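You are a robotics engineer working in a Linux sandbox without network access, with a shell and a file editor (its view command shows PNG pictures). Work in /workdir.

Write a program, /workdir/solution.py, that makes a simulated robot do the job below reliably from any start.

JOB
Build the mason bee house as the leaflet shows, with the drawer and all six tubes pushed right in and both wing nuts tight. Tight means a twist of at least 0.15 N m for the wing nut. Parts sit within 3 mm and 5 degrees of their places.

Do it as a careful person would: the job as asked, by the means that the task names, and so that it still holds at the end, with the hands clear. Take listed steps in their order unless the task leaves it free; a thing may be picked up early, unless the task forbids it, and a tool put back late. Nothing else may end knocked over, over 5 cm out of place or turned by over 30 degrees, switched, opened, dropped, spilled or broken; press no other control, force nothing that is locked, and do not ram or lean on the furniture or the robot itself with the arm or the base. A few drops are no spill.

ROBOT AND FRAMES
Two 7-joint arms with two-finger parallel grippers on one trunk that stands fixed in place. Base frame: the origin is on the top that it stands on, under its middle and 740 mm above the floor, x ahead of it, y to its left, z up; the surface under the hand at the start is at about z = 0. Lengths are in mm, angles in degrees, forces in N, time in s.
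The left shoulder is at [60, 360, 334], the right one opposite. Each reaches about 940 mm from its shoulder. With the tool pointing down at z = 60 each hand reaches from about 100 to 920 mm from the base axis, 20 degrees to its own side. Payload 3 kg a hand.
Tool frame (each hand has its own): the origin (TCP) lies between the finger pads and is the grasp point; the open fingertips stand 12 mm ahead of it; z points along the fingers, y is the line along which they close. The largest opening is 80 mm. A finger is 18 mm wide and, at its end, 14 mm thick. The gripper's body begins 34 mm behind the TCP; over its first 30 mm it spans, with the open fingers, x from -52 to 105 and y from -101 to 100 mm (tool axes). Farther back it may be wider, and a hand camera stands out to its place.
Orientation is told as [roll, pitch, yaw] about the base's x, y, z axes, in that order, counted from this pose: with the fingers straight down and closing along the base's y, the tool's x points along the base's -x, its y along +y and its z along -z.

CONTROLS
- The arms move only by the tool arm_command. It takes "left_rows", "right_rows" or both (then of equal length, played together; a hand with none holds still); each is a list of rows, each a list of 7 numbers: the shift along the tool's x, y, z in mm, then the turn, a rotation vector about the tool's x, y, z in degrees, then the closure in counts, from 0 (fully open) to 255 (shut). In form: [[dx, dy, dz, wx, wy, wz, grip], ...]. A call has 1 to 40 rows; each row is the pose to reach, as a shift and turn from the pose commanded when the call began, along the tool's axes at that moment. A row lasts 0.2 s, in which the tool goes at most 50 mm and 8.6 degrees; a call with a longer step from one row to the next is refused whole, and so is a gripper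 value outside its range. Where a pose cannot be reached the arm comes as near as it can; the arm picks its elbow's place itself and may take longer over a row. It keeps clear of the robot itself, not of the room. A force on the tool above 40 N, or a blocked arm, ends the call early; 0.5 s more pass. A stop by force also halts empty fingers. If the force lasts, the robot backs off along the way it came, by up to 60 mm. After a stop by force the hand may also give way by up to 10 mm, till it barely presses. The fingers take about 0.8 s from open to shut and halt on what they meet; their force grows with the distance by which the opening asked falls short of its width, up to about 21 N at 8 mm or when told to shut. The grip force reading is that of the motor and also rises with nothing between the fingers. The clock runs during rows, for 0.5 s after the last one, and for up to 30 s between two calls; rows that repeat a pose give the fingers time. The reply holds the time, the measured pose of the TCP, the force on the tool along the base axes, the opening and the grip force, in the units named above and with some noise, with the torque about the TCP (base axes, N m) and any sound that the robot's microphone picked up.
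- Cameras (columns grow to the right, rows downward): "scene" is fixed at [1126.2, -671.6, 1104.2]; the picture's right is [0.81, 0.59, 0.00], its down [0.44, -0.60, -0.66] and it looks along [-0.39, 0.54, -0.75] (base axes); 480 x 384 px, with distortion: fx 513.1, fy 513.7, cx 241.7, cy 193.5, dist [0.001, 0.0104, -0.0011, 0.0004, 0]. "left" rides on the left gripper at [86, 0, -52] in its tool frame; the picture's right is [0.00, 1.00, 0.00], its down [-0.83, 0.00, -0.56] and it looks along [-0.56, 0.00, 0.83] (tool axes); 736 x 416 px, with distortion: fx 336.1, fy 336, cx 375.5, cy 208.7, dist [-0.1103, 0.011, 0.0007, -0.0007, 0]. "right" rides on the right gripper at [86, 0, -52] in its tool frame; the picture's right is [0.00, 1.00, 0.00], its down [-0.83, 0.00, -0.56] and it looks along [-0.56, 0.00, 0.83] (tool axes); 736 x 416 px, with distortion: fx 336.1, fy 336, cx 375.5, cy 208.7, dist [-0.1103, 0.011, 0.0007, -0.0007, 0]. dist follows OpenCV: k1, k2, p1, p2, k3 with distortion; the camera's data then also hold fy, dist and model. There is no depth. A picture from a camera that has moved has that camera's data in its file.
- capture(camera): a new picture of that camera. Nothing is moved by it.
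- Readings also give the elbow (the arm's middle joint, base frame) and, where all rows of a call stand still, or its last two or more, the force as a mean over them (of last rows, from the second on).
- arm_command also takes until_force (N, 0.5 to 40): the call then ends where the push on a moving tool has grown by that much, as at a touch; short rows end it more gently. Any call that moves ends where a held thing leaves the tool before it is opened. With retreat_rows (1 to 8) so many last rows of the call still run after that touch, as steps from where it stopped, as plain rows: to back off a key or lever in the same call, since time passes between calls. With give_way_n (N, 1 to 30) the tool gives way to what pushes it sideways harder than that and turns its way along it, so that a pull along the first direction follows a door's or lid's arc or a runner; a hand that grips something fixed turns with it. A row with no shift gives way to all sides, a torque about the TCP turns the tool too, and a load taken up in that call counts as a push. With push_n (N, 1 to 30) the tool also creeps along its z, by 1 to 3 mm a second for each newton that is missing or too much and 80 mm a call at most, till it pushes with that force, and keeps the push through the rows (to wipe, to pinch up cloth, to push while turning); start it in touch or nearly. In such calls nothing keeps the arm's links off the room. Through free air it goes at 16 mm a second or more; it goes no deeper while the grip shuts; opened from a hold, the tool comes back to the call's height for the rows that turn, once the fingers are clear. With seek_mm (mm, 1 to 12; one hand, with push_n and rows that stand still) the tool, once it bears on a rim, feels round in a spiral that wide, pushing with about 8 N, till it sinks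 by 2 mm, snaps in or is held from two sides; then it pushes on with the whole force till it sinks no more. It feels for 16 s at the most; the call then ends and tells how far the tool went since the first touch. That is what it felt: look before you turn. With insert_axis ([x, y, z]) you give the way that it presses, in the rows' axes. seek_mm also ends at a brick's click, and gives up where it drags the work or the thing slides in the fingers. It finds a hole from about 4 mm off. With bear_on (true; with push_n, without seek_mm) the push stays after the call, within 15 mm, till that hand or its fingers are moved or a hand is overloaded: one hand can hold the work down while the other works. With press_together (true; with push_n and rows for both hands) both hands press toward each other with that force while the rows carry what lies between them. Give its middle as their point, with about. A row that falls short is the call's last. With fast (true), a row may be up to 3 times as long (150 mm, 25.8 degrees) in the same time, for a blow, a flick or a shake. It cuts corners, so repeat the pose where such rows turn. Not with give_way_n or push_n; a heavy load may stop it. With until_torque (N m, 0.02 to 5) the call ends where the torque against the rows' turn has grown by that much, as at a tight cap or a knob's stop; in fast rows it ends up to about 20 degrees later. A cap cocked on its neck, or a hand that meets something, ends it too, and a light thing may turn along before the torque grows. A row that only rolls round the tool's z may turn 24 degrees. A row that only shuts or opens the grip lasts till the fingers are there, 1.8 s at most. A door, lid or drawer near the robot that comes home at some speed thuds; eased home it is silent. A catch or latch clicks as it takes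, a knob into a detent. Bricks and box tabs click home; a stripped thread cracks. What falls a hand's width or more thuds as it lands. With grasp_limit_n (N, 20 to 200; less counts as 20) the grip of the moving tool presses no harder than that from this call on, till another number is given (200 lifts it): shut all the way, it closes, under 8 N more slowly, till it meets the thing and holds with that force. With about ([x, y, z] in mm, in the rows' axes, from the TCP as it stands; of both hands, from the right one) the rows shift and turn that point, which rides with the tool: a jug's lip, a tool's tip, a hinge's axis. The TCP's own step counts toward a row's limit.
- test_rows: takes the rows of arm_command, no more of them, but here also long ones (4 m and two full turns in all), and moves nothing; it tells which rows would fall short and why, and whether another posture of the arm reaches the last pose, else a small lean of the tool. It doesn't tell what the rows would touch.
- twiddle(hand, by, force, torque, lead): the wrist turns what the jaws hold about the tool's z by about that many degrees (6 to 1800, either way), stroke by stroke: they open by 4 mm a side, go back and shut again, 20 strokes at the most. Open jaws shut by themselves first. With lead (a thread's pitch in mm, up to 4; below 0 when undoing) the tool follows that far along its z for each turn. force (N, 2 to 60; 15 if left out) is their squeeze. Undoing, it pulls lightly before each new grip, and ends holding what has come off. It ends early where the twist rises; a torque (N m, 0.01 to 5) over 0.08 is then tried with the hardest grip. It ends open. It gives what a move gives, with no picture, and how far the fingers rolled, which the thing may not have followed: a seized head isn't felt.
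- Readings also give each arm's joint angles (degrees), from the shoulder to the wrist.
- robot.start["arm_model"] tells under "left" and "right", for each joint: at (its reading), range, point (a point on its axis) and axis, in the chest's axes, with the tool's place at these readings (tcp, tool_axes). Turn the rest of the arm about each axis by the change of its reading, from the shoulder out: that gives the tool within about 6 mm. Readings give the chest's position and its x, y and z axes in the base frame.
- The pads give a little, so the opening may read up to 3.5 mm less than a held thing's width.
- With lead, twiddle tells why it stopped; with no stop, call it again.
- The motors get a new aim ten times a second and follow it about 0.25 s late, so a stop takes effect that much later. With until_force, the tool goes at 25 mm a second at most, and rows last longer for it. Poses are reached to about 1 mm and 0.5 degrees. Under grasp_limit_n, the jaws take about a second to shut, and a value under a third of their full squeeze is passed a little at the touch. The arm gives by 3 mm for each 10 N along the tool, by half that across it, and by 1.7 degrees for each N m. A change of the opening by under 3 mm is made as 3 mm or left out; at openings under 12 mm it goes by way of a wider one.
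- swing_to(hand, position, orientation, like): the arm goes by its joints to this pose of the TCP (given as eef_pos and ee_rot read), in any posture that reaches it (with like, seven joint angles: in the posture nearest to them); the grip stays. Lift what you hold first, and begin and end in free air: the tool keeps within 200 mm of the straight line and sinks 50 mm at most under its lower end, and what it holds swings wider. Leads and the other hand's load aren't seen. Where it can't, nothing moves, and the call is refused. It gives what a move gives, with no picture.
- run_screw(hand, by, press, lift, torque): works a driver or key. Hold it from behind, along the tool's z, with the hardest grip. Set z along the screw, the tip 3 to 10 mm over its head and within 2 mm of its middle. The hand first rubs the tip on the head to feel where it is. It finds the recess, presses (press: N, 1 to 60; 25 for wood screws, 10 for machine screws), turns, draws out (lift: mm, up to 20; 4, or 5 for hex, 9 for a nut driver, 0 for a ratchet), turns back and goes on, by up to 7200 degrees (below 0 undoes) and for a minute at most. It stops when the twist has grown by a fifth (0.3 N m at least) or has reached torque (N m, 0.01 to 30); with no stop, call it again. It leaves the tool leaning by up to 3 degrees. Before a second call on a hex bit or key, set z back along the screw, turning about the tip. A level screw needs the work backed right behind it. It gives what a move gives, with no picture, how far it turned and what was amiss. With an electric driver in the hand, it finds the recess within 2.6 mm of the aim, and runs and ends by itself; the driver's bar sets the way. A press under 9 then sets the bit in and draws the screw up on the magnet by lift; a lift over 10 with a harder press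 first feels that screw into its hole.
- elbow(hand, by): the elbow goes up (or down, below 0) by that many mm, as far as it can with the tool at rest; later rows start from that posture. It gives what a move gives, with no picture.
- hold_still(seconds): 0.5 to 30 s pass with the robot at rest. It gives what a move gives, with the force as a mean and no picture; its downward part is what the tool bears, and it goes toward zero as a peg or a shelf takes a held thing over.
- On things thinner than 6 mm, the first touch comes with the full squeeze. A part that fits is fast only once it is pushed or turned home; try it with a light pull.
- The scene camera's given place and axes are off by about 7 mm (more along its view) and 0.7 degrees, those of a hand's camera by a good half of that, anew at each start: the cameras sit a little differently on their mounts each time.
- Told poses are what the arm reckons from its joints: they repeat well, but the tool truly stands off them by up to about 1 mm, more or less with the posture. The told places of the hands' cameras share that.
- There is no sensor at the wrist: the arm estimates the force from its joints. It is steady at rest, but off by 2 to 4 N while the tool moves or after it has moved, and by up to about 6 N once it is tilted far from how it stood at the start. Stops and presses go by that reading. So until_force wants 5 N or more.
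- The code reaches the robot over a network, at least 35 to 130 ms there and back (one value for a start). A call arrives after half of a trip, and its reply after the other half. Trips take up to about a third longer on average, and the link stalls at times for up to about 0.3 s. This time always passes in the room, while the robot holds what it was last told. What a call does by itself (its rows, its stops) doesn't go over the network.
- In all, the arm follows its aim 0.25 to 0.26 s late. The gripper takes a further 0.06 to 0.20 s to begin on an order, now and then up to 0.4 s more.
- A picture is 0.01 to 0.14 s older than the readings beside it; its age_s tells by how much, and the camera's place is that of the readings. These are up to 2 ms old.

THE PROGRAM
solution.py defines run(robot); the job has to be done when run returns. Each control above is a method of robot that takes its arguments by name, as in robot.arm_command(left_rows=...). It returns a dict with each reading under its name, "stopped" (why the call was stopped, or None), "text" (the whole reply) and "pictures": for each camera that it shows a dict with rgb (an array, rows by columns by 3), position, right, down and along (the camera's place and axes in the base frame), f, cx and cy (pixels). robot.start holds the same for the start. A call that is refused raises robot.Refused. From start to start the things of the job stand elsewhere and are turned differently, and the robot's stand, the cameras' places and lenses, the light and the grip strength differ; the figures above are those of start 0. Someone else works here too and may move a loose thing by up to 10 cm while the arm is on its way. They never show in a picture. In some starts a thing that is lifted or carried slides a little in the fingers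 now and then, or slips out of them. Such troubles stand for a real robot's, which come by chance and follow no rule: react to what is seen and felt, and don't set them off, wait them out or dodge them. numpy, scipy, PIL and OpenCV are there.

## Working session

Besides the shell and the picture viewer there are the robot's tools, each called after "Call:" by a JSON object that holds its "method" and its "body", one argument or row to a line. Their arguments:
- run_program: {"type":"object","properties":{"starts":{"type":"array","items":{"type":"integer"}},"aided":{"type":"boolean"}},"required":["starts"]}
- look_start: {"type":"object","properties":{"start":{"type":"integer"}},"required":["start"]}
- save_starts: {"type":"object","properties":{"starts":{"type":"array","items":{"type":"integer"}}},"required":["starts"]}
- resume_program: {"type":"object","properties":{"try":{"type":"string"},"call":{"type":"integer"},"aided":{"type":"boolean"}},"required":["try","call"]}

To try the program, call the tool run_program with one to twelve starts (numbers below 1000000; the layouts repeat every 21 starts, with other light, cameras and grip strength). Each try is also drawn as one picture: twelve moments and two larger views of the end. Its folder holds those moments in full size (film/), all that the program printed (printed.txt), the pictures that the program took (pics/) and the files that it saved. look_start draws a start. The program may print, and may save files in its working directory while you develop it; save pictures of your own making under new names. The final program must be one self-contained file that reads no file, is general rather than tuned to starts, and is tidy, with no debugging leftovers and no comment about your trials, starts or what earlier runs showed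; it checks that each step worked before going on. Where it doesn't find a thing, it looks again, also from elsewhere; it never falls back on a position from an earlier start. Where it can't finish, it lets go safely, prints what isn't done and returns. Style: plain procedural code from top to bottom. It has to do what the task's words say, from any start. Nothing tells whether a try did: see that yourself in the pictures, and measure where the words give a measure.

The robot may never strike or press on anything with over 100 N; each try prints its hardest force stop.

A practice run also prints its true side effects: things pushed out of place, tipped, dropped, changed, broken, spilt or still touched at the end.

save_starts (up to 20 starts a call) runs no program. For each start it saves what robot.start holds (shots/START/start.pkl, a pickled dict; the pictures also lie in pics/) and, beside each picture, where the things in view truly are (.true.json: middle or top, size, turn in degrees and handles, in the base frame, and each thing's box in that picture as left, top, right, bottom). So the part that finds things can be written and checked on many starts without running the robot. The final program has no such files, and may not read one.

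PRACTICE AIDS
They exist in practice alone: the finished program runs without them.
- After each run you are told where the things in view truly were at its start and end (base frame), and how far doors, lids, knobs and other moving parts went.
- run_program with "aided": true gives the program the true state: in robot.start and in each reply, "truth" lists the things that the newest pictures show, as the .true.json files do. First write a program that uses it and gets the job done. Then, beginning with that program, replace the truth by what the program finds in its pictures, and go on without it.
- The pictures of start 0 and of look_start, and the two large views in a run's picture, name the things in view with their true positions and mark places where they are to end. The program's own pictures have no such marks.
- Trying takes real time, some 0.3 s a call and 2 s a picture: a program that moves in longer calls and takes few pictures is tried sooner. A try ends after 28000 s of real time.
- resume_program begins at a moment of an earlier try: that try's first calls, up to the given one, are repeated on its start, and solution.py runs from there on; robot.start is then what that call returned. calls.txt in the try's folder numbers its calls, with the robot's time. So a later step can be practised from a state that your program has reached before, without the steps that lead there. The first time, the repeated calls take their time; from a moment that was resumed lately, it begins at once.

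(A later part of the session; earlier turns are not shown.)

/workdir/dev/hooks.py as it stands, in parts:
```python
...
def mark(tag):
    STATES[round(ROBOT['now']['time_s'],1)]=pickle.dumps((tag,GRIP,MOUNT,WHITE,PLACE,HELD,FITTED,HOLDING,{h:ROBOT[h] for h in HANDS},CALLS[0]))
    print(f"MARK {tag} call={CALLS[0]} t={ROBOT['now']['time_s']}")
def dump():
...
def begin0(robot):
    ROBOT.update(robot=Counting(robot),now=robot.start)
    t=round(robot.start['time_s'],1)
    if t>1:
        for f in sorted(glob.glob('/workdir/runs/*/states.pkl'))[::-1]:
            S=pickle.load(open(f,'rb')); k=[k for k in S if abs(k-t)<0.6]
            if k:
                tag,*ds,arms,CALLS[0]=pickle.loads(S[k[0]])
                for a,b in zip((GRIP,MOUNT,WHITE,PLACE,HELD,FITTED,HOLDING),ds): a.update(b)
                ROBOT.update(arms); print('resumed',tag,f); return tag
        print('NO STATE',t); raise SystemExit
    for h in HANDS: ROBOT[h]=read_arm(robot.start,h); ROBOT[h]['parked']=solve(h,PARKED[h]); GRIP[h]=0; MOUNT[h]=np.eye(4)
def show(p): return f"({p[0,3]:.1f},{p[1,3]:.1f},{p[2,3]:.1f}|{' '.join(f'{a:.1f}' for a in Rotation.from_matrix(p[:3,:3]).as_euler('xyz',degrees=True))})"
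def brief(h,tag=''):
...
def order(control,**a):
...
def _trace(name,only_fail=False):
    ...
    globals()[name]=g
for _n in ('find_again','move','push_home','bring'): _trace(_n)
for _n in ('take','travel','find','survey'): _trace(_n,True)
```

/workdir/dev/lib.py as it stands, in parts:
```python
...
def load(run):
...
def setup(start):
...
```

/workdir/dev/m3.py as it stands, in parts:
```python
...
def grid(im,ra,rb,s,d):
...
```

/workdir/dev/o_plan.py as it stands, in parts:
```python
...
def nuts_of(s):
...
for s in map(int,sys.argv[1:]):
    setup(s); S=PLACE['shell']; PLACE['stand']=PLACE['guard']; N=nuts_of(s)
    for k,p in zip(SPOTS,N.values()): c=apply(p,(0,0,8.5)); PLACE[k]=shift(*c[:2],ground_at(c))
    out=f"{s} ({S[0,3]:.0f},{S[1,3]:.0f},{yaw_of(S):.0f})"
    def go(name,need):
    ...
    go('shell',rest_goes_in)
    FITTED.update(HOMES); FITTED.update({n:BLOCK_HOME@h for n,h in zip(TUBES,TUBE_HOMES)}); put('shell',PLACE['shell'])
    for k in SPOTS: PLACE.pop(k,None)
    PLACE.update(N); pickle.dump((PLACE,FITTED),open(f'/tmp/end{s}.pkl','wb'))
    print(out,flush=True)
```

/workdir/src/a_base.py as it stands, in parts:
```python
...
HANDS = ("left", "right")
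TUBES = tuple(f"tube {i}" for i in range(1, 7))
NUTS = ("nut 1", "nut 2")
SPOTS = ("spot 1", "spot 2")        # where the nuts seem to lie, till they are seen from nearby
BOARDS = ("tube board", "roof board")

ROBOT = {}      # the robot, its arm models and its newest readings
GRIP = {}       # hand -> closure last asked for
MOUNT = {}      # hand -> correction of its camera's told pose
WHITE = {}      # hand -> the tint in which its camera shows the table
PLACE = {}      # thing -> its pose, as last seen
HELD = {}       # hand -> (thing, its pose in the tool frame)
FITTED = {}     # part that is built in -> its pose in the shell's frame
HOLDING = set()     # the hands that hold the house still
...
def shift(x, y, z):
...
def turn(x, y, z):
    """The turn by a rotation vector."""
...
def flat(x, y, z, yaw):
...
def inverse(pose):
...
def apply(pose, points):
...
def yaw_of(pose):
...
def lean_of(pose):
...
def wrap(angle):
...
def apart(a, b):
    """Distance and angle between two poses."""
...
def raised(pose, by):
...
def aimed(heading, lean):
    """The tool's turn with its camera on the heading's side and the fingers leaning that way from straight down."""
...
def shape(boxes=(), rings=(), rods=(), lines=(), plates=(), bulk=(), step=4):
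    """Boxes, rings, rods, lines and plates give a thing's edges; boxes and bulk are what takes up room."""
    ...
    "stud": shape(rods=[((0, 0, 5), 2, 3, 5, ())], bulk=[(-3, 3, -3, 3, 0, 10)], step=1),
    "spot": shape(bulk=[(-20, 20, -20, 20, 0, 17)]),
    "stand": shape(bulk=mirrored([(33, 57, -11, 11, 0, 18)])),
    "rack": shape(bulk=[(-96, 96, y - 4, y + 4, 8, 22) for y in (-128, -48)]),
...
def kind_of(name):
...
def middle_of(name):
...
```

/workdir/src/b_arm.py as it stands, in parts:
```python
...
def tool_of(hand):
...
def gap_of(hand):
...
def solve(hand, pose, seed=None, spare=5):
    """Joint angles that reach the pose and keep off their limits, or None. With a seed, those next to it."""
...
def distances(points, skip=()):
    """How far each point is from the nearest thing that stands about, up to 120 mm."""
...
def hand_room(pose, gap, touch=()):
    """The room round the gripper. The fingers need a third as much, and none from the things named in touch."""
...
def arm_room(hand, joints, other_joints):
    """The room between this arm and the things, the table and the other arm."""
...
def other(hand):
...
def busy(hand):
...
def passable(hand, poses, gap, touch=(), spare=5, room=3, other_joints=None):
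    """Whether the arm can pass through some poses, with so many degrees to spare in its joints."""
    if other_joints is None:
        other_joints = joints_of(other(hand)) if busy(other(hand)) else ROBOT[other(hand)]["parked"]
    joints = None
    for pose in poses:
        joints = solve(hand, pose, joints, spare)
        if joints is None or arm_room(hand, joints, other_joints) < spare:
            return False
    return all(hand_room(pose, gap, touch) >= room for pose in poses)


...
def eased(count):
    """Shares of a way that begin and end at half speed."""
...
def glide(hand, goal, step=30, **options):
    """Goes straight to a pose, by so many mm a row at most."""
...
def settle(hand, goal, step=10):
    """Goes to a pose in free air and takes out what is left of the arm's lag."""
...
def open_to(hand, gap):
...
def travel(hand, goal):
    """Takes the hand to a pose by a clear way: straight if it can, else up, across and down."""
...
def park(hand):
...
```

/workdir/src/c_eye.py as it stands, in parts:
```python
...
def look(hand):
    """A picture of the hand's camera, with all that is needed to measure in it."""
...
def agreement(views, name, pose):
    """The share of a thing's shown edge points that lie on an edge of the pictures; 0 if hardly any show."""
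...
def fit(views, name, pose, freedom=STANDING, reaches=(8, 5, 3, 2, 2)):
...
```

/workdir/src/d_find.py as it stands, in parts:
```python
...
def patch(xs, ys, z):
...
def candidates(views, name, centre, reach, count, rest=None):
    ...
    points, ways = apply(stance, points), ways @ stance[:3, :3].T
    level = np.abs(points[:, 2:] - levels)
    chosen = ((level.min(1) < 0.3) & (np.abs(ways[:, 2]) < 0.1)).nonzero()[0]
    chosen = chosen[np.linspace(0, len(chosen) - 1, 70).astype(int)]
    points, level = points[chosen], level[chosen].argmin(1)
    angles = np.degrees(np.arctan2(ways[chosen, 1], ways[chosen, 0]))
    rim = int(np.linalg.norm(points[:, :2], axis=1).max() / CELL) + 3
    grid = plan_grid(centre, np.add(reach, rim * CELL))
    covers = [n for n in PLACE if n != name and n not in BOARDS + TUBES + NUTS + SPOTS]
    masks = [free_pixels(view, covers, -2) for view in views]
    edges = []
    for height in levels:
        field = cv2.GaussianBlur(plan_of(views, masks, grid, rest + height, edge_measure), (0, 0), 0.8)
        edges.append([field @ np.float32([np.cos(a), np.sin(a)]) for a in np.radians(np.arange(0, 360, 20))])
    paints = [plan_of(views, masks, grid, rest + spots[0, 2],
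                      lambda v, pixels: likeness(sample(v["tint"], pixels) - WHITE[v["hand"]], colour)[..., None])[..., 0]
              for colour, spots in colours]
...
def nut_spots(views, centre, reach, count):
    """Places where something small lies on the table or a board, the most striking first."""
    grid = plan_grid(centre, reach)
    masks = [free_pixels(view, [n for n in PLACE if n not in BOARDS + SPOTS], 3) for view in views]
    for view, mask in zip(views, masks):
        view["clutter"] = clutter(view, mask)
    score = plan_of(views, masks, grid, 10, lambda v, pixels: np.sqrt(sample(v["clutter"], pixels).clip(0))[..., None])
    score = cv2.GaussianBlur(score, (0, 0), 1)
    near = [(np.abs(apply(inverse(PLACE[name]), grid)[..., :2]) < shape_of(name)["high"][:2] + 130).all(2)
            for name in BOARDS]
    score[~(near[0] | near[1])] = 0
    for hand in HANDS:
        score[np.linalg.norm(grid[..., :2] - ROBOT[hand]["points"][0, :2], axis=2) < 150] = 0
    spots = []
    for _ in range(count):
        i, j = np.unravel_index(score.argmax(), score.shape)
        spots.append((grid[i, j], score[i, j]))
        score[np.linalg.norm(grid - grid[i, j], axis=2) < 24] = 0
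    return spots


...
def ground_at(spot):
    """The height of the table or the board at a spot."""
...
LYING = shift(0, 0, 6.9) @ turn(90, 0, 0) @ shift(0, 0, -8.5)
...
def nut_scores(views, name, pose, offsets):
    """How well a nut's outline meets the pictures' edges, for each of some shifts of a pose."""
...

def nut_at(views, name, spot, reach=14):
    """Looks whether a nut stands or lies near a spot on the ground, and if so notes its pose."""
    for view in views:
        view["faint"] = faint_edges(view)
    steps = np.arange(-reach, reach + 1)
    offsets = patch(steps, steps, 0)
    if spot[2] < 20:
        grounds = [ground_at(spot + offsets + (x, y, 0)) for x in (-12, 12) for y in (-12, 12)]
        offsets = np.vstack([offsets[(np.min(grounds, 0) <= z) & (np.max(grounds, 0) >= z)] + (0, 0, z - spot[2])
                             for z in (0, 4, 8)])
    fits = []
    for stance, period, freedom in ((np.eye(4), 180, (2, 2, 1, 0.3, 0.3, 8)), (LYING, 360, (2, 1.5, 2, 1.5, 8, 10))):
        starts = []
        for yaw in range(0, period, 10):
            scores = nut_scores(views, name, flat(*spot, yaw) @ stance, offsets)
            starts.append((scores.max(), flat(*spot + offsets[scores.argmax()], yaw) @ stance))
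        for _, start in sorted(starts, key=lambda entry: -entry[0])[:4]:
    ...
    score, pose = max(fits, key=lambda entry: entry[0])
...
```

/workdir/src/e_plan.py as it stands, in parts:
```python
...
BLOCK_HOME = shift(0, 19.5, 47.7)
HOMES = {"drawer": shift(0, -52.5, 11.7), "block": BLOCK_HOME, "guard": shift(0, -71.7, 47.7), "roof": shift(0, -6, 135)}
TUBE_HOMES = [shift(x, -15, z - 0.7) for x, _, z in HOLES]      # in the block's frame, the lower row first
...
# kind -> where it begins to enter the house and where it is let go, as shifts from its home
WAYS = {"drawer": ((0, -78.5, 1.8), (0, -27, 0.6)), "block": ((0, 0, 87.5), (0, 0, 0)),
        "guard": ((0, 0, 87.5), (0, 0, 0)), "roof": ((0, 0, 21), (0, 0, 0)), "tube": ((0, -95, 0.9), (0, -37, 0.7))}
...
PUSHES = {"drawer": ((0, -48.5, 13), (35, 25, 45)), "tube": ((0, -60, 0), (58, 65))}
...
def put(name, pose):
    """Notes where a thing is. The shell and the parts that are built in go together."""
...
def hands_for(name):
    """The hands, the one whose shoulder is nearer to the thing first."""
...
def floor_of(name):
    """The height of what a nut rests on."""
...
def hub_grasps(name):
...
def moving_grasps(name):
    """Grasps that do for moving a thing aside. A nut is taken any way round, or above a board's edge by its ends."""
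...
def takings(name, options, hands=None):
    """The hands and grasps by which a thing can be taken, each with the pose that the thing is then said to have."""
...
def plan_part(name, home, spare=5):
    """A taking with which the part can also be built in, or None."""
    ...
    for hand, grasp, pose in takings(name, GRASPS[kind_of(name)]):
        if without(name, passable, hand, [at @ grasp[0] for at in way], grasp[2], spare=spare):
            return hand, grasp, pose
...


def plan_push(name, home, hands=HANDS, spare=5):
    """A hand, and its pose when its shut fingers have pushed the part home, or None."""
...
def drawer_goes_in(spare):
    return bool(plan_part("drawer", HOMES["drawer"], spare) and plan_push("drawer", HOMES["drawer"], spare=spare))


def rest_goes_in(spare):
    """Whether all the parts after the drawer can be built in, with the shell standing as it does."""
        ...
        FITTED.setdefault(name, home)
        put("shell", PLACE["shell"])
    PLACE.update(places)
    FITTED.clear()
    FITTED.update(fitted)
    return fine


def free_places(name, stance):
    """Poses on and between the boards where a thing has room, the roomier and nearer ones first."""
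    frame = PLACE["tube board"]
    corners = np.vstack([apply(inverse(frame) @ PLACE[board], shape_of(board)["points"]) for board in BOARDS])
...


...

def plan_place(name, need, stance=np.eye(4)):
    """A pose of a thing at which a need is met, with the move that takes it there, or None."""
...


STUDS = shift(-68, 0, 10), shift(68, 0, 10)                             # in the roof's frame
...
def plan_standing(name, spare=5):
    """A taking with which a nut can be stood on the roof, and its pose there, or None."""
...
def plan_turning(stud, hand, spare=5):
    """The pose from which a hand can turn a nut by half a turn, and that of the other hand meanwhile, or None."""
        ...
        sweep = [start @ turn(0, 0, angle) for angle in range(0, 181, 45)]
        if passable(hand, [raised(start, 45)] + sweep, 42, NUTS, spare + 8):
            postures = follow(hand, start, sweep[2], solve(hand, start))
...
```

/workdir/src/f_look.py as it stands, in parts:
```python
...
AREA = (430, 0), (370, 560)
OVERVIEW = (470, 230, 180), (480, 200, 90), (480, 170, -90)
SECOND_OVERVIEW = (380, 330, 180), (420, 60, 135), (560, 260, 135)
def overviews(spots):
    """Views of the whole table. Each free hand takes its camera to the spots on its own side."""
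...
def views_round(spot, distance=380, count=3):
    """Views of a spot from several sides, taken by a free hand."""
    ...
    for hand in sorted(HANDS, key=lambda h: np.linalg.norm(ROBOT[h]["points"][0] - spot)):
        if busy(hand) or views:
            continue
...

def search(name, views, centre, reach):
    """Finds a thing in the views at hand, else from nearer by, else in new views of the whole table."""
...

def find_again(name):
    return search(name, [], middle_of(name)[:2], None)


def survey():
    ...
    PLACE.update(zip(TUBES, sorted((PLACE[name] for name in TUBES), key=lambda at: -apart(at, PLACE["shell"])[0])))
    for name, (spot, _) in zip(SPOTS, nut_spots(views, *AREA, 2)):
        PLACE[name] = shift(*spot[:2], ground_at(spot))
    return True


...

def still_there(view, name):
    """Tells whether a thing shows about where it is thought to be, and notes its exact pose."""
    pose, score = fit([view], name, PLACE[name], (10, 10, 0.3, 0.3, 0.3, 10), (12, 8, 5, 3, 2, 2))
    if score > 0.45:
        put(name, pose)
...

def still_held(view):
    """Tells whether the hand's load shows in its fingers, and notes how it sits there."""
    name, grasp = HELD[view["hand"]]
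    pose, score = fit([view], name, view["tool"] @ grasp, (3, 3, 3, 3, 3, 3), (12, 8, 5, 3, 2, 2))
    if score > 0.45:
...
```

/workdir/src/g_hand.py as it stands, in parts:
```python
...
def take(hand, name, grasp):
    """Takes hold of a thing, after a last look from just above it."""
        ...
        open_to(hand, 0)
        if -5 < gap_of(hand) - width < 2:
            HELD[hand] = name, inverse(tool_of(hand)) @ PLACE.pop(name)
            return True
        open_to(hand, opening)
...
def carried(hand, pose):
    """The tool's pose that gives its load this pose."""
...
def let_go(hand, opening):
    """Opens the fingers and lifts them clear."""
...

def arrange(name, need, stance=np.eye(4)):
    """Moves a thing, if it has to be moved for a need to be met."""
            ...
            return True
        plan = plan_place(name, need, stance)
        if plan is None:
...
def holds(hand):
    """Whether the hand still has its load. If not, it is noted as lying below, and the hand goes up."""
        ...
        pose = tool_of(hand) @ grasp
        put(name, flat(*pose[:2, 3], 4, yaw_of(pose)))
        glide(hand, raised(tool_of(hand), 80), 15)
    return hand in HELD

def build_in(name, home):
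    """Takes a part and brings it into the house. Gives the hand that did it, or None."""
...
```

```bash
cd /workdir && python3 - <<'E'
def sub(p,a,b,n=1):
    s=open(p).read(); assert a in s,(p,a); open(p,'w').write(s.replace(a,b,n))
sub('src/e_plan.py',"(0, -27, 0.6)","(0, -29, 0.6)")
sub('src/e_plan.py',"[at @ grasp[0] for at in way], grasp[2], spare=spare)",'[at @ grasp[0] for at in way], grasp[2], ("shell",), spare)')
E
(python3 dev/o_plan.py 0 1 2 3 4 5 6 7 8 9 10 > /tmp/p1.txt 2>&1 &) ; python3 dev/o_plan.py 11 12 13 14 15 16 17 18 19 20 > /tmp/p2.txt 2>&1; sleep 15; cat /tmp/p1.txt /tmp/p2.txt
cat > dev/o_plan2.py <<'E'
exec(open('/workdir/dev/lib.py').read())
for s in map(int,sys.argv[1:]):
    setup(s); P,F=pickle.load(open(f'/tmp/end{s}.pkl','rb')); PLACE.clear(); PLACE.update(P); FITTED.update(F)
    t=time.time(); out=f"{s} turn "+' '.join(''.join(h[0] for h in HANDS if plan_turning(st,h)) or '-' for st in STUDS)+' %.0fs'%(time.time()-t)
    for n in NUTS:
        if n not in PLACE: continue
        t=time.time(); d=distances(middle_of(n)[None],[k for k in PLACE if k!='shell'])[0]
        p=plan_standing(n); out+=f" | {'lie' if lean_of(PLACE[n])>45 else 'UP'} d{d:.0f} "+(p[0][0] if p else '')
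        if not p:
            st=PLACE[n].copy(); st[:3,3]-=(*st[:2,3],floor_of(n))
            if not any(takings(n,moving_grasps(n))): out+='NOGRASP'; continue
            q=plan_place(n,lambda sp:plan_standing(n,sp),st); out+=f"move {apart(q[0],PLACE[n])[0]:.0f} {q[1][0]} {q[3]}" if q else 'NONE'
        out+=' %.0fs'%(time.time()-t)
    print(out,flush=True)
E
(timeout 400 python3 dev/o_plan2.py 0 1 2 3 4 5 6 7 8 9 10 > /tmp/q1.txt 2>&1 &) ; timeout 400 python3 dev/o_plan2.py 11 12 13 14 15 16 17 18 19 20 > /tmp/q2.txt 2>&1; sleep 15; cat /tmp/q1.txt /tmp/q2.txt
```

```text
0 (527,12,-100) | shell draw (552,10,-105) l 7 2s | shell rest (552,26,-0) l 7 3s
1 (542,73,-100) | shell rest (616,60,-105) l 7 3s
2 (483,-67,94) | shell rest (484,-74,-0) r 30 2s
3 (476,63,79) | shell rest (480,60,15) l 7 2s
4 (522,69,96) | shell rest (518,60,15) l 7 2s
5 (468,43,-105) | shell draw (530,60,-105) l 7 2s | shell rest (530,60,-15) l 7 3s
6 (499,-98,98) | shell rest (492,-90,-0) r 45 3s
7 (469,-31,84) | shell rest (470,-24,-0) r 30 2s
8 (504,-30,-73) | shell rest (496,-40,-15) r 7 3s
9 (479,-21,77) | shell rest (484,-24,-0) r 30 2s
10 (478,-36,93) | shell rest (468,-40,30) r 30 2s
11 (526,54,-24) | drawer <lam (639,274,-90) l 7 1s | shell draw (548,60,-75) l 7 2s | shell rest (548,60,-15) l 7 2s
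12 (475,60,90) | shell rest (480,76,-0) l 30 2s
13 (519,51,84) | shell rest (514,60,-0) l 45 2s
14 (492,62,-154) | shell draw (484,60,105) l 7 2s | shell rest (484,60,15) l 7 2s
15 (467,-57,7) | shell draw (462,-58,90) r 16 2s | shell rest (462,-58,-0) r 16 2s
16 (514,-22,84) | shell rest (514,-24,-0) r 30 2s
17 (520,59,-158) | shell draw (518,60,-105) l 7 2s | shell rest (518,60,-15) l 7 2s
18 (417,-22,43)
19 (477,-46,14) | shell draw (484,-40,75) r 7 1s | shell rest (484,-40,15) r 7 2s
20 (523,-35,94) | shell rest (514,-40,-0) r 7 2s
0 turn lr lr 1s | lie d65 move 31 r 7 10s | lie d120 move 54 r 16 3s
1 turn l r 2s | lie d67 move 19 r 16 4s
2 turn lr lr 1s | lie d84 move 3 r 7 3s | lie d81 move 36 r 16 4s
3 turn lr lr 1s | lie d76 move 7 r 7 3s | lie d104 move 56 r 16 3s
4 turn lr lr 1s | UP d72 move 19 r 7 3s | lie d76 move 8 r 7 3s
5 turn lr lr 1s | UP d84 r 0s | lie d81 r 0s
6 turn lr lr 1s | lie d51 NOGRASP | lie d82 move 60 r 16 4s
7 turn lr lr 1s | lie d42 NOGRASP | lie d108 move 84 r 16 3s
8 turn lr lr 1s | lie d57 move 18 r 7 3s | lie d94 r 0s
9 turn lr lr 1s | lie d38 NOGRASP | lie d68 move 16 r 7 3s
10 turn lr l 2s | lie d47 NOGRASP | lie d60 move 2 r 7 3s
11 turn lr lr 1s | UP d89 r 0s | UP d107 r 0s
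12 turn lr lr 1s | lie d50 NOGRASP | lie d88 move 12 r 7 4s
13 turn lr lr 1s | lie d49 move 19 r 7 4s | lie d69 move 42 r 7 9s
14 turn lr lr 1s | lie d59 move 16 r 7 3s
15 turn lr lr 1s | lie d52 NOGRASP | lie d60 NOGRASP
16 turn lr lr 1s | lie d38 NOGRASP | lie d100 r 0s
17 turn lr lr 1s | lie d55 move 33 r 7 8s | UP d99 r 0s
18 turn lr lr 1s | lie d84 move 38 r 7 5s | lie d93 r 0s
19 turn lr lr 1s | UP d81 r 0s | lie d81 move 44 r 7 11s
20 turn lr lr 1s | lie d54 move 75 r 7 27s | lie d79 move 73 l 16 14s
```

```bash
cd /workdir && python3 - <<'E'
def sub(p,a,b,n=1):
    s=open(p).read(); assert a in s,(p,a); open(p,'w').write(s.replace(a,b,n))
sub('src/a_base.py','''SPOTS = ("spot 1", "spot 2")        # where the nuts seem to lie, till they are seen from nearby
''','')
sub('src/a_base.py','''    "spot": shape(bulk=[(-20, 20, -20, 20, 0, 17)]),
''','')
sub('src/d_find.py',"BOARDS + TUBES + NUTS + SPOTS]","BOARDS + TUBES + NUTS]")
sub('src/d_find.py',"if n not in BOARDS + SPOTS], 3)","if n not in BOARDS], 3)")
sub('src/d_find.py','''    steps = np.arange(-reach, reach + 1)
    offsets = patch(steps, steps, 0)
''','''    steps = np.linspace(-reach, reach, min(2 * reach + 1, 101))
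    offsets = patch(steps, steps, 0)
    for twin in set(NUTS) & set(PLACE) - {name}:
        offsets = offsets[np.linalg.norm(spot + offsets - middle_of(twin), axis=1) > 16]
''')
sub('src/d_find.py',"def nut_at(views, name, spot, reach=14):","def nut_at(views, name, spot, reach):")
sub('src/d_find.py','''        spots.append((grid[i, j], score[i, j]))''','''        spots.append(grid[i, j] + (0, 0, ground_at(grid[i, j])))''')
sub('src/b_arm.py','''    joints = None
    for pose in poses:
        joints = solve(hand, pose, joints, spare)
        if joints is None or arm_room(hand, joints, other_joints) < spare:
            return False
    return all(hand_room(pose, gap, touch) >= room for pose in poses)
''','''    if any(hand_room(pose, gap, touch) < room for pose in poses[::-1]):
        return False
    joints = None
    for pose in poses:
        joints = solve(hand, pose, joints, spare)
        if joints is None or arm_room(hand, joints, other_joints) < spare:
            return False
    return True
''')
sub('src/e_plan.py','''        put("shell", PLACE["shell"])
    PLACE.update(places)''','''        put("shell", PLACE["shell"])
    for name in set(NUTS) & set(PLACE):
        fine = fine and len(list(zip(range(spare // 3), takings(name, moving_grasps(name))))) == spare // 3
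    PLACE.update(places)''')
sub('src/f_look.py','''        if busy(hand) or views:''','''        if busy(hand) or len(views) > 1:''')
sub('src/f_look.py','''def find_again(name):
    return search(name, [], middle_of(name)[:2], None)
''','''def nut_near(name, spot, reach=14):
    """Looks from nearby whether a nut stands or lies near a spot."""
    views = views_round(spot + (0, 0, 8), 190, 2)
    return bool(views) and nut_at(views, name, spot, reach)


def nut_among(name, views, centre, reach):
    """Looks for a nut at the most striking spots in some views."""
    return bool(views) and any(nut_near(name, spot) for spot in nut_spots(views, centre, reach, 3))


def find_again(name):
    """Looks for a thing where it last was, then farther and farther away."""
    spot = middle_of(name)
    if name not in NUTS:
        return search(name, [], spot[:2], None)
    spot[2] = floor_of(name)
    del PLACE[name]
    return (nut_near(name, spot, 25)
            or spot[2] > 20 and nut_near(name, apply(PLACE["roof"], (0, 0, 10)), 100)
            or nut_among(name, views_round(spot * (1, 1, 0)), spot[:2], (170, 170))
            or nut_among(name, overviews(OVERVIEW + SECOND_OVERVIEW), *AREA))
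''')
sub('src/f_look.py','''    for name, (spot, _) in zip(SPOTS, nut_spots(views, *AREA, 2)):
        PLACE[name] = shift(*spot[:2], ground_at(spot))
    return True
''','''    for name in NUTS:
        nut_among(name, views, *AREA)
    return True
''')
sub('src/f_look.py','''    pose, score = fit([view], name, PLACE[name], (10, 10, 0.3, 0.3, 0.3, 10), (12, 8, 5, 3, 2, 2))
''','''    up = np.abs(PLACE[name][2, :3]) > 0.7
    pose, score = fit([view], name, PLACE[name], np.where([*~up, *up], 10, 0.3), reaches_for(name))
''')
sub('src/f_look.py','''view["tool"] @ grasp, (3, 3, 3, 3, 3, 3), (12, 8, 5, 3, 2, 2))''','''view["tool"] @ grasp, (3, 3, 3, 3, 3, 3), reaches_for(name))''')
sub('src/f_look.py','''def still_there(view, name):''','''def reaches_for(name):
    return (5, 3, 2, 2) if name in NUTS else (12, 8, 5, 3, 2, 2)


def still_there(view, name):''')
sub('src/g_hand.py',"if -5 < gap_of(hand) - width < 2:","if width - 5 < gap_of(hand) < opening - 4:")
s=open('dev/o_plan.py').read()
s=s.replace("; N=nuts_of(s)","").replace("    for k,p in zip(SPOTS,N.values()): c=apply(p,(0,0,8.5)); PLACE[k]=shift(*c[:2],ground_at(c))\n","").replace("    for k in SPOTS: PLACE.pop(k,None)\n    PLACE.update(N); ","    ")
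open('dev/o_plan.py','w').write(s)
E
(python3 dev/o_plan.py 0 1 2 3 4 5 6 7 8 9 10 > /tmp/p1.txt 2>&1 ;  timeout 300 python3 dev/o_plan2.py 0 1 2 3 4 5 6 7 8 9 10 > /tmp/q1.txt 2>&1 ) & python3 dev/o_plan.py 11 12 13 14 15 16 17 18 19 20 > /tmp/p2.txt 2>&1; timeout 300 python3 dev/o_plan2.py 11 12 13 14 15 16 17 18 19 20 > /tmp/q2.txt 2>&1; wait; cat /tmp/p1.txt /tmp/p2.txt /tmp/q1.txt /tmp/q2.txt
```

```text
0 (527,12,-100) | shell draw (552,10,-105) l 7 2s | shell rest (552,26,-0) l 7 6s
1 (542,73,-100) | shell rest (616,60,-120) l 7 24s
2 (483,-67,94) | shell rest (484,-74,-0) r 30 3s
3 (476,63,79) | shell rest (480,60,15) l 7 2s
4 (522,69,96) | shell rest (518,60,15) l 7 2s
5 (468,43,-105) | shell draw (530,60,-105) l 7 3s | shell rest (530,60,-15) l 7 3s
6 (499,-98,98) | shell rest (492,-74,-0) r 7 20s
7 (469,-31,84) | shell rest (470,-6,-0) r 30 15s
8 (504,-30,-73) | shell rest (496,-24,-0) r 7 5s
9 (479,-21,77) | shell rest (604,-24,-0) r 16 45s
10 (478,-36,93) | shell rest (638,-40,-135) r 30 83s
11 (526,54,-24) | drawer <lam (639,274,-90) l 7 1s | shell draw (548,60,-75) l 7 2s | shell rest (548,60,-15) l 7 2s
12 (475,60,90) | shell rest (412,94,-0) l 30 96s
13 (519,51,84) | shell rest (496,60,-0) l 30 8s
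14 (492,62,-154) | shell draw (484,60,105) l 7 2s | shell rest (484,60,15) l 7 2s
15 (467,-57,7) | shell draw (462,-58,90) r 16 2s | shell rest (462,-40,15) r 7 5s
16 (514,-22,84) | shell rest (616,-24,-105) l 16 101s
17 (520,59,-158) | shell draw (518,60,-105) l 7 1s | shell rest (518,60,-15) l 7 3s
18 (417,-22,43)
19 (477,-46,14) | shell draw (484,-40,75) r 7 2s | shell rest (484,-40,-165) r 7 9s
20 (523,-35,94) | shell rest (530,-24,-0) r 7 5s
0 turn lr lr 1s | lie d65 move 31 r 7 9s | lie d120 move 54 r 16 2s
1 turn l r 5s | lie d81 move 19 r 16 3s
2 turn lr lr 1s | lie d84 move 3 r 7 3s | lie d81 move 36 r 16 3s
3 turn lr lr 2s | lie d76 move 7 r 7 3s | lie d104 move 56 r 16 3s
4 turn lr lr 1s | UP d72 move 19 r 7 3s | lie d76 move 8 r 7 3s
5 turn lr lr 1s | UP d84 r 0s | lie d81 r 0s
6 turn lr lr 1s | lie d68 move 25 r 7 3s | lie d98 move 46 r 16 3s
7 turn lr lr 1s | lie d59 move 40 r 16 3s | lie d120 move 76 r 16 2s
8 turn lr lr 1s | lie d74 move 18 r 7 3s | lie d102 r 0s
9 turn lr lr 1s | lie d66 r 0s | lie d120 r 0s
10 turn l r 6s | lie d59 move 53 r 7 3s | lie d120 r 0s
11 turn lr lr 1s | UP d89 r 0s | UP d107 r 0s
12 turn lr - 5s | lie d78 move 32 r 16 3s | lie d105 move 27 r 7 3s
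13 turn lr lr 1s | lie d49 move 19 r 7 3s | lie d68 move 42 r 7 5s
14 turn lr lr 2s | lie d59 move 16 r 7 3s
15 turn lr l 4s | lie d80 r 0s | lie d78 move 90 r 16 7s
16 turn l r 5s | lie d58 move 61 r 16 3s | lie d120 r 0s
17 turn lr lr 1s | lie d55 move 33 r 7 7s | UP d99 r 0s
18 turn lr lr 1s | lie d84 move 38 r 7 4s | lie d93 r 0s
19 turn lr lr 1s | UP d80 r 0s | lie d81 move 13 r 7 3s
20 turn lr lr 1s | lie d71 move 24 r 7 6s | lie d103 move 73 r 16 3s
```

```bash
cd /workdir && python3 - <<'E'
def sub(p,a,b,n=1):
    s=open(p).read(); assert a in s,(p,a); open(p,'w').write(s.replace(a,b,n))
s=open('src/e_plan.py').read()
i=s.index("def rest_goes_in"); j=s.index("def free_places")
s=s[:i]+'''def once_in(homes, test, *arguments):
    """What a test gives once some more parts are built in."""
    places, fitted = dict(PLACE), dict(FITTED)
    FITTED.update({**homes, **fitted})
    put("shell", PLACE["shell"])
    result = test(*arguments)
    for table, before in ((PLACE, places), (FITTED, fitted)):
        table.clear()
        table.update(before)
    return result


def goes_in(name, home, spare):
    """Whether a part is built in or can be."""
    if name in FITTED:
        return True
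    plan = plan_part(name, home, spare)
    return bool(plan and (kind_of(name) not in PUSHES or plan_push(name, home, spare=spare)))


def nuts_in_reach(spare):
    """Whether each nut can be taken, in a few ways if there is to be much to spare."""
    return all(len(list(zip(range(spare // 3), takings(name, moving_grasps(name))))) == spare // 3
               for name in NUTS if name in PLACE)


def studs_in_reach(spare):
    return all(any(plan_turning(stud, hand, spare) for hand in HANDS) for stud in STUDS)


def rest_goes_in(spare):
    """Whether all the parts after the drawer can be built in, with the shell standing as it does."""
    end = PLACE["shell"] @ BLOCK_HOME @ shift(0, -75, 18) @ aimed(90, 58)
    if TUBES[5] not in FITTED and solve(hands_for(TUBES[5])[0], end, spare=spare) is None:
        return False
    done = {"drawer": HOMES["drawer"]}
    for name, home in [("block", BLOCK_HOME), (TUBES[0], BLOCK_HOME @ TUBE_HOMES[0]),
                       (TUBES[5], BLOCK_HOME @ TUBE_HOMES[2]), ("guard", HOMES["guard"]), ("roof", HOMES["roof"])]:
        if not once_in(done, goes_in, name, home, spare) or name == "roof" and not once_in(done, nuts_in_reach, spare):
            return False
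        done[name] = home
    return once_in(done, studs_in_reach, spare)


'''+s[j:]
s=s.replace('''    return bool(plan_part("drawer", HOMES["drawer"], spare) and plan_push("drawer", HOMES["drawer"], spare=spare))''','''    return goes_in("drawer", HOMES["drawer"], spare)''')
s=s.replace('''def free_places(name, stance):
    """Poses on and between the boards where a thing has room, the roomier and nearer ones first."""
''','''def free_places(name):
    """Poses on and between the boards where a thing has room, the roomier and nearer ones first."""
    stance = np.eye(4)
    if name in NUTS:
        stance = shift(*-PLACE[name][:2, 3], -floor_of(name)) @ PLACE[name]
''').replace("def plan_place(name, need, stance=np.eye(4)):","def plan_place(name, need):").replace("free_places(name, stance)","free_places(name)")
open('src/e_plan.py','w').write(s)
sub('src/g_hand.py',"def arrange(name, need, stance=np.eye(4)):","def arrange(name, need):")
sub('src/g_hand.py',"plan_place(name, need, stance)","plan_place(name, need)")
s=open('dev/o_plan.py').read()
s=s.replace("FITTED.update(HOMES); ","FITTED.update(HOMES); del FITTED['roof']; ")
open('dev/o_plan.py','w').write(s)
open('dev/o_plan2.py','w').write('''exec(open('/workdir/dev/lib.py').read())
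for s in map(int,sys.argv[1:]):
    setup(s); P,F=pickle.load(open(f'/tmp/end{s}.pkl','rb')); PLACE.clear(); PLACE.update(P); FITTED.update(F)
    out=f"{s}"; R={'roof':HOMES['roof']}
    for n in NUTS:
        if n not in PLACE: continue
        t=time.time(); d=distances(middle_of(n)[None],[k for k in PLACE if k!='shell'])[0]
        need=lambda sp:once_in(R,plan_standing,n,sp)
        p=need(6); out+=f" | {'lie' if lean_of(PLACE[n])>45 else 'UP'} d{d:.0f} "+(p[0][0] if p else '')
        if not p:
            if not any(takings(n,moving_grasps(n))): out+='NOGRASP'; continue
            q=plan_place(n,need); out+=f"move {apart(q[0],PLACE[n])[0]:.0f} {q[1][0]} {q[3]}" if q else 'NONE'
            if q: put(n,q[0])
        out+=' %.0fs'%(time.time()-t)
    print(out,flush=True)
''')
E
(python3 dev/o_plan.py 0 1 2 3 4 5 6 7 8 9 10 > /tmp/p1.txt 2>&1 ;  timeout 300 python3 dev/o_plan2.py 0 1 2 3 4 5 6 7 8 9 10 > /tmp/q1.txt 2>&1 ) & python3 dev/o_plan.py 11 12 13 14 15 16 17 18 19 20 > /tmp/p2.txt 2>&1; timeout 300 python3 dev/o_plan2.py 11 12 13 14 15 16 17 18 19 20 > /tmp/q2.txt 2>&1; wait; cat /tmp/p1.txt /tmp/p2.txt /tmp/q1.txt /tmp/q2.txt
```

```text
Still running in the background as job /tmp/bash_jobs.1000/4cdd65b75e20 (pid 4946).
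```

```bash
cd /workdir; cat /tmp/p1.txt /tmp/p2.txt; echo; cat /tmp/q1.txt /tmp/q2.txt; ps aux | grep o_plan | head; cat /tmp/bash_jobs.1000/4cdd65b75e20/rc
```

```text
0 (527,12,-100) | shell draw (552,10,-105) l 7 2s | shell rest (569,26,-15) l 7 184s
1 (542,73,-100) | shell rest (616,60,-105) l 7 10s
2 (483,-67,94) | shell rest (518,-74,-0) r 30 108s
3 (476,63,79) | shell rest (497,60,-15) l 7 106s
4 (522,69,96) | shell rest (502,60,-15) l 7 75s
5 (468,43,-105) | shell draw (530,60,-105) l 7 3s | shell rest (548,60,-15) l 7 21s
6 (499,-98,98) | shell rest (441,-74,75) r 7 221s
7 (469,-31,84) | shell rest (572,-24,-15) r 30 180s
8 (504,-30,-73) | shell rest (514,-40,-15) r 7 16s
9 (479,-21,77) | shell rest (552,-24,-15) r 16 179s
11 (526,54,-24) | drawer <lam (639,274,-90) l 7 1s | shell draw (548,60,-75) l 7 2s | shell rest (496,60,-15) l 7 87s
12 (475,60,90) | shell rest (564,76,-15) l 16 300s
13 (519,51,84) | shell rest (564,60,-30) l 30 277s
14 (492,62,-154) | shell draw (484,60,105) l 7 2s | shell rest (484,60,-15) l 7 61s
15 (467,-57,7) | shell draw (462,-58,90) r 16 2s | shell rest (446,-40,120) r 7 146s
16 (514,-22,84) | shell rest (446,-40,120) r 7 70s
17 (520,59,-158) | shell draw (518,60,-105) l 7 1s | shell rest (502,60,-15) l 7 30s
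18 (417,-22,43)

0 turn lr lr 1s | lie d65 move 31 r 7 9s | lie d120 move 54 r 16 2s
1 turn l r 5s | lie d81 move 19 r 16 3s
2 turn lr lr 1s | lie d84 move 3 r 7 3s | lie d81 move 36 r 16 3s
3 turn lr lr 2s | lie d76 move 7 r 7 3s | lie d104 move 56 r 16 3s
4 turn lr lr 1s | UP d72 move 19 r 7 3s | lie d76 move 8 r 7 3s
5 turn lr lr 1s | UP d84 r 0s | lie d81 r 0s
6 turn lr lr 1s | lie d68 move 25 r 7 3s | lie d98 move 46 r 16 3s
7 turn lr lr 1s | lie d59 move 40 r 16 3s | lie d120 move 76 r 16 2s
8 turn lr lr 1s | lie d74 move 18 r 7 3s | lie d102 r 0s
9 turn lr lr 1s | lie d66 r 0s | lie d120 r 0s
10 turn l r 6s | lie d59 move 53 r 7 3s | lie d120 r 0s
11 turn lr lr 1s | UP d89 r 0s | UP d107 r 0s
12 turn lr - 5s | lie d78 move 32 r 16 3s | lie d105 move 27 r 7 3s
13 turn lr lr 1s | lie d49 move 19 r 7 3s | lie d68 move 42 r 7 5s
14 turn lr lr 2s | lie d59 move 16 r 7 3s
15 turn lr l 4s | lie d80 r 0s | lie d78 move 90 r 16 7s
16 turn l r 5s | lie d58 move 61 r 16 3s | lie d120 r 0s
17 turn lr lr 1s | lie d55 move 33 r 7 7s | UP d99 r 0s
18 turn lr lr 1s | lie d84 move 38 r 7 4s | lie d93 r 0s
19 turn lr lr 1s | UP d80 r 0s | lie d81 move 13 r 7 3s
20 turn lr lr 1s | lie d71 move 24 r 7 6s | lie d103 move 73 r 16 3s
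agent     5077  0.0  0.0   4320  2652 ?        S    14:26   0:00 grep o_plancat: /tmp/bash_jobs.1000/4cdd65b75e20/rc: No such file or directory
```

```bash
cd /workdir && kill -- -$(cat /tmp/bash_jobs.1000/4cdd65b75e20/pid); cat > /tmp/w.py <<'E'
exec(open('/workdir/dev/lib.py').read())
for s,pl in ((0,(552,26,0)),(2,(484,-74,0)),(3,(480,60,15)),(7,(470,-24,0)),(12,(480,76,0))):
    setup(s); FITTED.update(HOMES); FITTED.update({n:BLOCK_HOME@h for n,h in zip(TUBES,TUBE_HOMES)}); put('shell',flat(pl[0],pl[1],0,pl[2]))
    for sp in (2,5,8,11,14):
        t=time.time(); print(s,sp,' '.join(''.join(h[0] for h in HANDS if plan_turning(st,h,sp)) or '-' for st in STUDS),'%.1f'%(time.time()-t),end=' | ')
    print()
E
python3 /tmp/w.py
```

```text
0 2 lr lr 1.3 | 0 5 lr lr 1.4 | 0 8 lr lr 2.2 | 0 11 lr lr 5.0 | 0 14 - l 9.7 | 
2 2 lr lr 1.1 | 2 5 lr lr 1.0 | 2 8 lr r 3.6 | 2 11 lr - 6.5 | 2 14 l - 7.6 | 
3 2 lr lr 0.9 | 3 5 lr lr 1.5 | 3 8 lr - 6.0 | 3 11 lr - 5.6 | 3 14 - - 10.1 | 
7 2 lr lr 1.1 | 7 5 lr lr 1.3 | 7 8 lr l 4.0 | 7 11 lr - 6.0 | 7 14 l - 8.6 | 
12 2 lr lr 1.0 | 12 5 lr lr 1.2 | 12 8 lr l 4.1 | 12 11 lr l 6.0 | 12 14 l - 9.3 | 
```

```bash
cd /workdir && python3 - <<'E'
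def sub(p,a,b,n=1):
    s=open(p).read(); assert a in s,(p,a); open(p,'w').write(s.replace(a,b,n))
sub('src/e_plan.py',"once_in(done, studs_in_reach, spare)","once_in(done, studs_in_reach, spare // 2)")
sub('src/e_plan.py',"42, NUTS, spare + 8)","42, NUTS, spare + 5)")
E
cat > src/h_nuts.py <<'E'


# ---------------------------------------------------------------- the wing nuts

def clear_for(name):
    """Moves a nut to where it can be taken and stood up once the roof is on."""
    return arrange(name, lambda spare: once_in({"roof": HOMES["roof"]}, plan_standing, name, spare))


def stand_up(name):
    """Stands a nut on the roof."""
    hand, grasp, goal = plan_standing(name)
    ledge = inverse(PLACE["roof"]) @ goal
    if not take(hand, name, grasp):
        return
    glide(hand, raised(tool_of(hand), 45), 8)
    if holds(hand) and travel(hand, carried(hand, raised(goal, 30))) and holds(hand):
        if still_there(look(hand), "roof"):
            goal = carried(hand, PLACE["roof"] @ ledge)
            settle(hand, raised(goal, 5))
            glide(hand, raised(goal, -0.5), 1.5, until_force=6)
            let_go(hand, grasp[2])
    put_back(hand)


def steady(hand, pose):
    """Presses on the roof with shut fingers, and keeps pressing."""
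    open_to(hand, 0)
    if not travel(hand, raised(pose, 25)):
        return False
    HOLDING.add(hand)
    glide(hand, raised(pose, 5), 10)
    glide(hand, raised(pose, -4), 1.5, until_force=6)
    down = -tool_of(hand)[2, :3]
    return order("arm_command", **{hand + "_rows": [[0, 0, 0, 0, 0, 0, GRIP[hand]]] * 8},
                 push_n=15, insert_axis=down.tolist(), bear_on=True)


def release(hand):
    if hand in HOLDING:
        glide(hand, raised(tool_of(hand), 35), 8)
        HOLDING.remove(hand)


def roll(hand, angle, step=12, **options):
    """Turns the tool about its own axis."""
    rows = [[0, 0, 0, 0, 0, float(angle * share), GRIP[hand]] for share in eased(int(abs(angle) / step) + 2)]
    return order("arm_command", **{hand + "_rows": rows}, **options)


def rolled(hand, start):
    """How far the tool has turned about its own axis from a pose: -90 to 270 degrees."""
    return wrap(yaw_of(inverse(start) @ tool_of(hand)) - 90) + 90


def over(hand, start, stud, height):
    """The tool's pose, turned like the start, that has the held nut's base at a height above a stud's foot."""
    pose = start.copy()
    pose[:3, 3] = apply(stud, (0, 0, height)) - start[:3, :3] @ HELD[hand][1][:3, 3]
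    return pose


def aim_nut(hand, stud):
    """Takes a look at the nut in the hand and at the roof. Gives the stud's pose, or None."""
    view = look(hand)
    if not still_held(view, (0.3, 0.2, 3, 0.1, 0.1, 3)) or not still_there(view, "roof"):
        return None
    return fit([view], "stud", PLACE["roof"] @ stud, (1, 1, 0.05, 0.1, 0.1, 1), (5, 3, 2, 2))[0]


def set_on(hand, stud, start, rest):
    """Sets the nut in the hand on a stud and gives it the first half turn, while the other hand steadies the house."""
    roof = PLACE["roof"]
    if not travel(hand, over(hand, start, roof @ stud, 35)) or aim_nut(hand, stud) is None:
        return False
    if not steady(other(hand), PLACE["roof"] @ inverse(roof) @ rest):
        return False
    settle(hand, over(hand, start, PLACE["roof"] @ stud, 19))
    seen = aim_nut(hand, stud)
    if seen is None:
        return False
    settle(hand, over(hand, start, seen, 13))
    glide(hand, over(hand, start, seen, 5), 1, until_force=5)
    if (tool_of(hand) @ HELD[hand][1])[2, 3] - seen[2, 3] > 8:
        order("arm_command", **{hand + "_rows": [[0, 0, 0, 0, 0, 0, GRIP[hand]]] * 2}, push_n=6, seek_mm=4)
    roll(hand, 180, push_n=5)
    name, grasp = HELD.pop(hand)
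    put(name, tool_of(hand) @ grasp)
    open_to(hand, 42)
    return True


def seen_on(hand, name, stud, start, height):
    """Looks at a stud from two sides with open fingers. Tells whether the nut is on it at about this height."""
    views = []
    for angle in (180, 0):
        roll(hand, angle - rolled(hand, start), 20)
        views.append(look(hand))
    foot = apply(PLACE["roof"], stud[:3, 3])
    return (nut_at(views, name, foot + (0, 0, height), 4) and lean_of(PLACE[name]) < 5
            and abs(PLACE[name][2, 3] - foot[2] - height) < 2.5)


def stroke(hand, start):
    """Turns a nut on by half a turn. Tells whether it came tight: its wings then pry the shut fingers apart."""
    open_to(hand, 0)
    loose, careful = gap_of(hand), 0
    for _ in range(30):
        left = 180 - rolled(hand, start)
        if left < 3:
            break
        if careful:
            roll(hand, min(6, left))
            careful -= 1
        elif not roll(hand, left, until_torque=0.3):
            careful = 8
        if gap_of(hand) > loose + 1:
            return True
    return False


def turn_down(hand, name, stud, start):
    """Turns a nut that sits on a stud down till it is tight."""
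    if not seen_on(hand, name, stud, start, 6):
        return False
    start, top = start.copy(), apply(PLACE["roof"], stud[:3, 3])[2]
    for count in range(18):
        start[:3, 3] = *PLACE[name][:2, 3], top + max(15, 19 - count / 2)
        glide(hand, start)
        tight = stroke(hand, start)
        open_to(hand, 42)
        if tight:
            return seen_on(hand, name, stud, start, 0)
        roll(hand, -rolled(hand, start), 20)
    return False


def plan_screwing(name, stud):
    """A hand and a grasp for an upright nut, where the turning starts and where the other hand rests, or None."""
    for spare in (7, 2) if lean_of(PLACE[name]) < 45 else ():
        for hand, grasp, _ in takings(name, hub_grasps(name)):
            plan = plan_turning(stud, hand, spare)
            if plan:
                return hand, grasp, *plan
    return None


def screw_on(name, stud):
    """Screws a nut on a stud and tightens it. A lying nut is first stood on the roof."""
    for _ in range(7):
        if not find_again(name):
            return False
        plan = plan_screwing(name, stud)
        if plan is None:
            if not clear_for(name):
                return False
            stand_up(name)
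            continue
        hand, grasp, start, rest = plan
        if not take(hand, name, grasp):
            continue
        HELD[hand][1][1, 3] = 0
        glide(hand, raised(tool_of(hand), 45), 8)
        tight = gap_of(hand) < 15 and set_on(hand, stud, start, rest) and turn_down(hand, name, stud, start)
        glide(hand, raised(tool_of(hand), 40), 10)
        release(other(hand))
        if tight:
            FITTED[name] = inverse(PLACE["shell"]) @ PLACE[name]
            return True
        put_back(hand)
    return False
E
python3 - <<'E'
def sub(p,a,b,n=1):
    s=open(p).read(); assert a in s,(p,a); open(p,'w').write(s.replace(a,b,n))
import os; os.chdir('/workdir')
sub('src/f_look.py','def still_held(view):','def still_held(view, freedom=(3, 3, 3, 3, 3, 3)):')
sub('src/f_look.py','view["tool"] @ grasp, (3, 3, 3, 3, 3, 3), reaches_for','view["tool"] @ grasp, freedom, reaches_for')
sub('src/a_base.py','''FITTED = {} ''','''TAKEN = {}      # hand -> the pose from which it took its load, and the opening it came with
FITTED = {} ''')
sub('src/g_hand.py','''            HELD[hand] = name, inverse(tool_of(hand)) @ PLACE.pop(name)
''','''            TAKEN[hand] = PLACE.pop(name), opening
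            HELD[hand] = name, inverse(tool_of(hand)) @ TAKEN[hand][0]
''')
sub('src/g_hand.py','''def build_in(''','''def put_back(hand):
    """Sets a load that the hand still has down where it was taken."""
    if holds(hand):
        pose, opening = TAKEN[hand]
        travel(hand, carried(hand, raised(pose, 30)))
        if holds(hand):
            glide(hand, raised(tool_of(hand), -31), 3, until_force=8)
            let_go(hand, opening)


def build_in(''')
sub('src/g_hand.py','''        put(name, flat(*pose[:2, 3], 4, yaw_of(pose)))
''','''        roofed = "roof" in FITTED and (np.abs(apply(inverse(PLACE["roof"]), pose[:3, 3])[:2]) < 95).all()
        put(name, flat(*pose[:2, 3], PLACE["roof"][2, 3] + 10 if roofed else ground_at(pose[:3, 3]), yaw_of(pose)))
''')
sub('dev/hooks.py',"(tag,GRIP,MOUNT,WHITE,PLACE,HELD,FITTED,HOLDING,{","(tag,GRIP,MOUNT,WHITE,PLACE,HELD,FITTED,HOLDING,TAKEN,{")
sub('dev/hooks.py',"zip((GRIP,MOUNT,WHITE,PLACE,HELD,FITTED,HOLDING),ds)","zip((GRIP,MOUNT,WHITE,PLACE,HELD,FITTED,HOLDING,TAKEN),ds)")
sub('dev/hooks.py',"for _n in ('find_again','move','push_home','bring'): _trace(_n)","""for _n in ('find_again','move','push_home','bring','set_on','turn_down','steady','seen_on'): _trace(_n)
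_nut_at=nut_at
def nut_at(views,name,spot,reach):
    ok=_nut_at(views,name,spot,reach)
    print(f"  v{views[0]['id']}-{views[-1]['id']} {name} r{reach}",f"{show(PLACE[name])} {nut_scores(views,name,PLACE[name],np.zeros((1,3)))[0]:.2f} {agreement(views,name,PLACE[name]):.2f}" if ok else f'NONE {np.round(spot)}')
    return ok""")
open('dev/t7.py','w').write('''_roll=roll
def roll(hand,angle,step=12,**o):
    ok=_roll(hand,angle,step,**o); r=ROBOT['now']
    if GRIP[hand]==255: print(f"   roll {angle:.0f} {'' if ok else 'STOP'} z{r[hand+'_eef_pos'][2]} F{r[hand+'_ft_force']} T{r[hand+'_wrist_torque'][2]} gap {gap_of(hand)} oF{r[other(hand)+'_ft_force']}",[l[:80] for l in r['text'].split('\\n') if 'sound' in l] or '')
    return ok
_steady=steady
def steady(h,p):
    ok=_steady(h,p); brief(h,'steady '+show(p)); return ok
def run(robot):
    tag=begin0(robot)
    try:
        if tag=='roof':
            PLACE['nut 1']=flat(500,-105,8,90); PLACE['nut 2']=flat(443,-112,8,-124)@LYING
            FITTED['roof']=inverse(PLACE['shell'])@PLACE['roof']; print(show(FITTED['roof']))
        for n,st in zip(NUTS,STUDS):
            if n not in FITTED:
                print(n,screw_on(n,st)); mark(n)
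        for h in HANDS: park(h)
    finally: dump()
''')
E
dev/build.sh dev/hooks.py dev/t7.py; (timeout 560 python3 dev/o_plan.py 0 1 2 3 4 5 6 7 8 9 10 11 12 13 14 15 16 17 18 19 20 > /tmp/p1.txt 2>&1 &)
```

```text
(no output)
```

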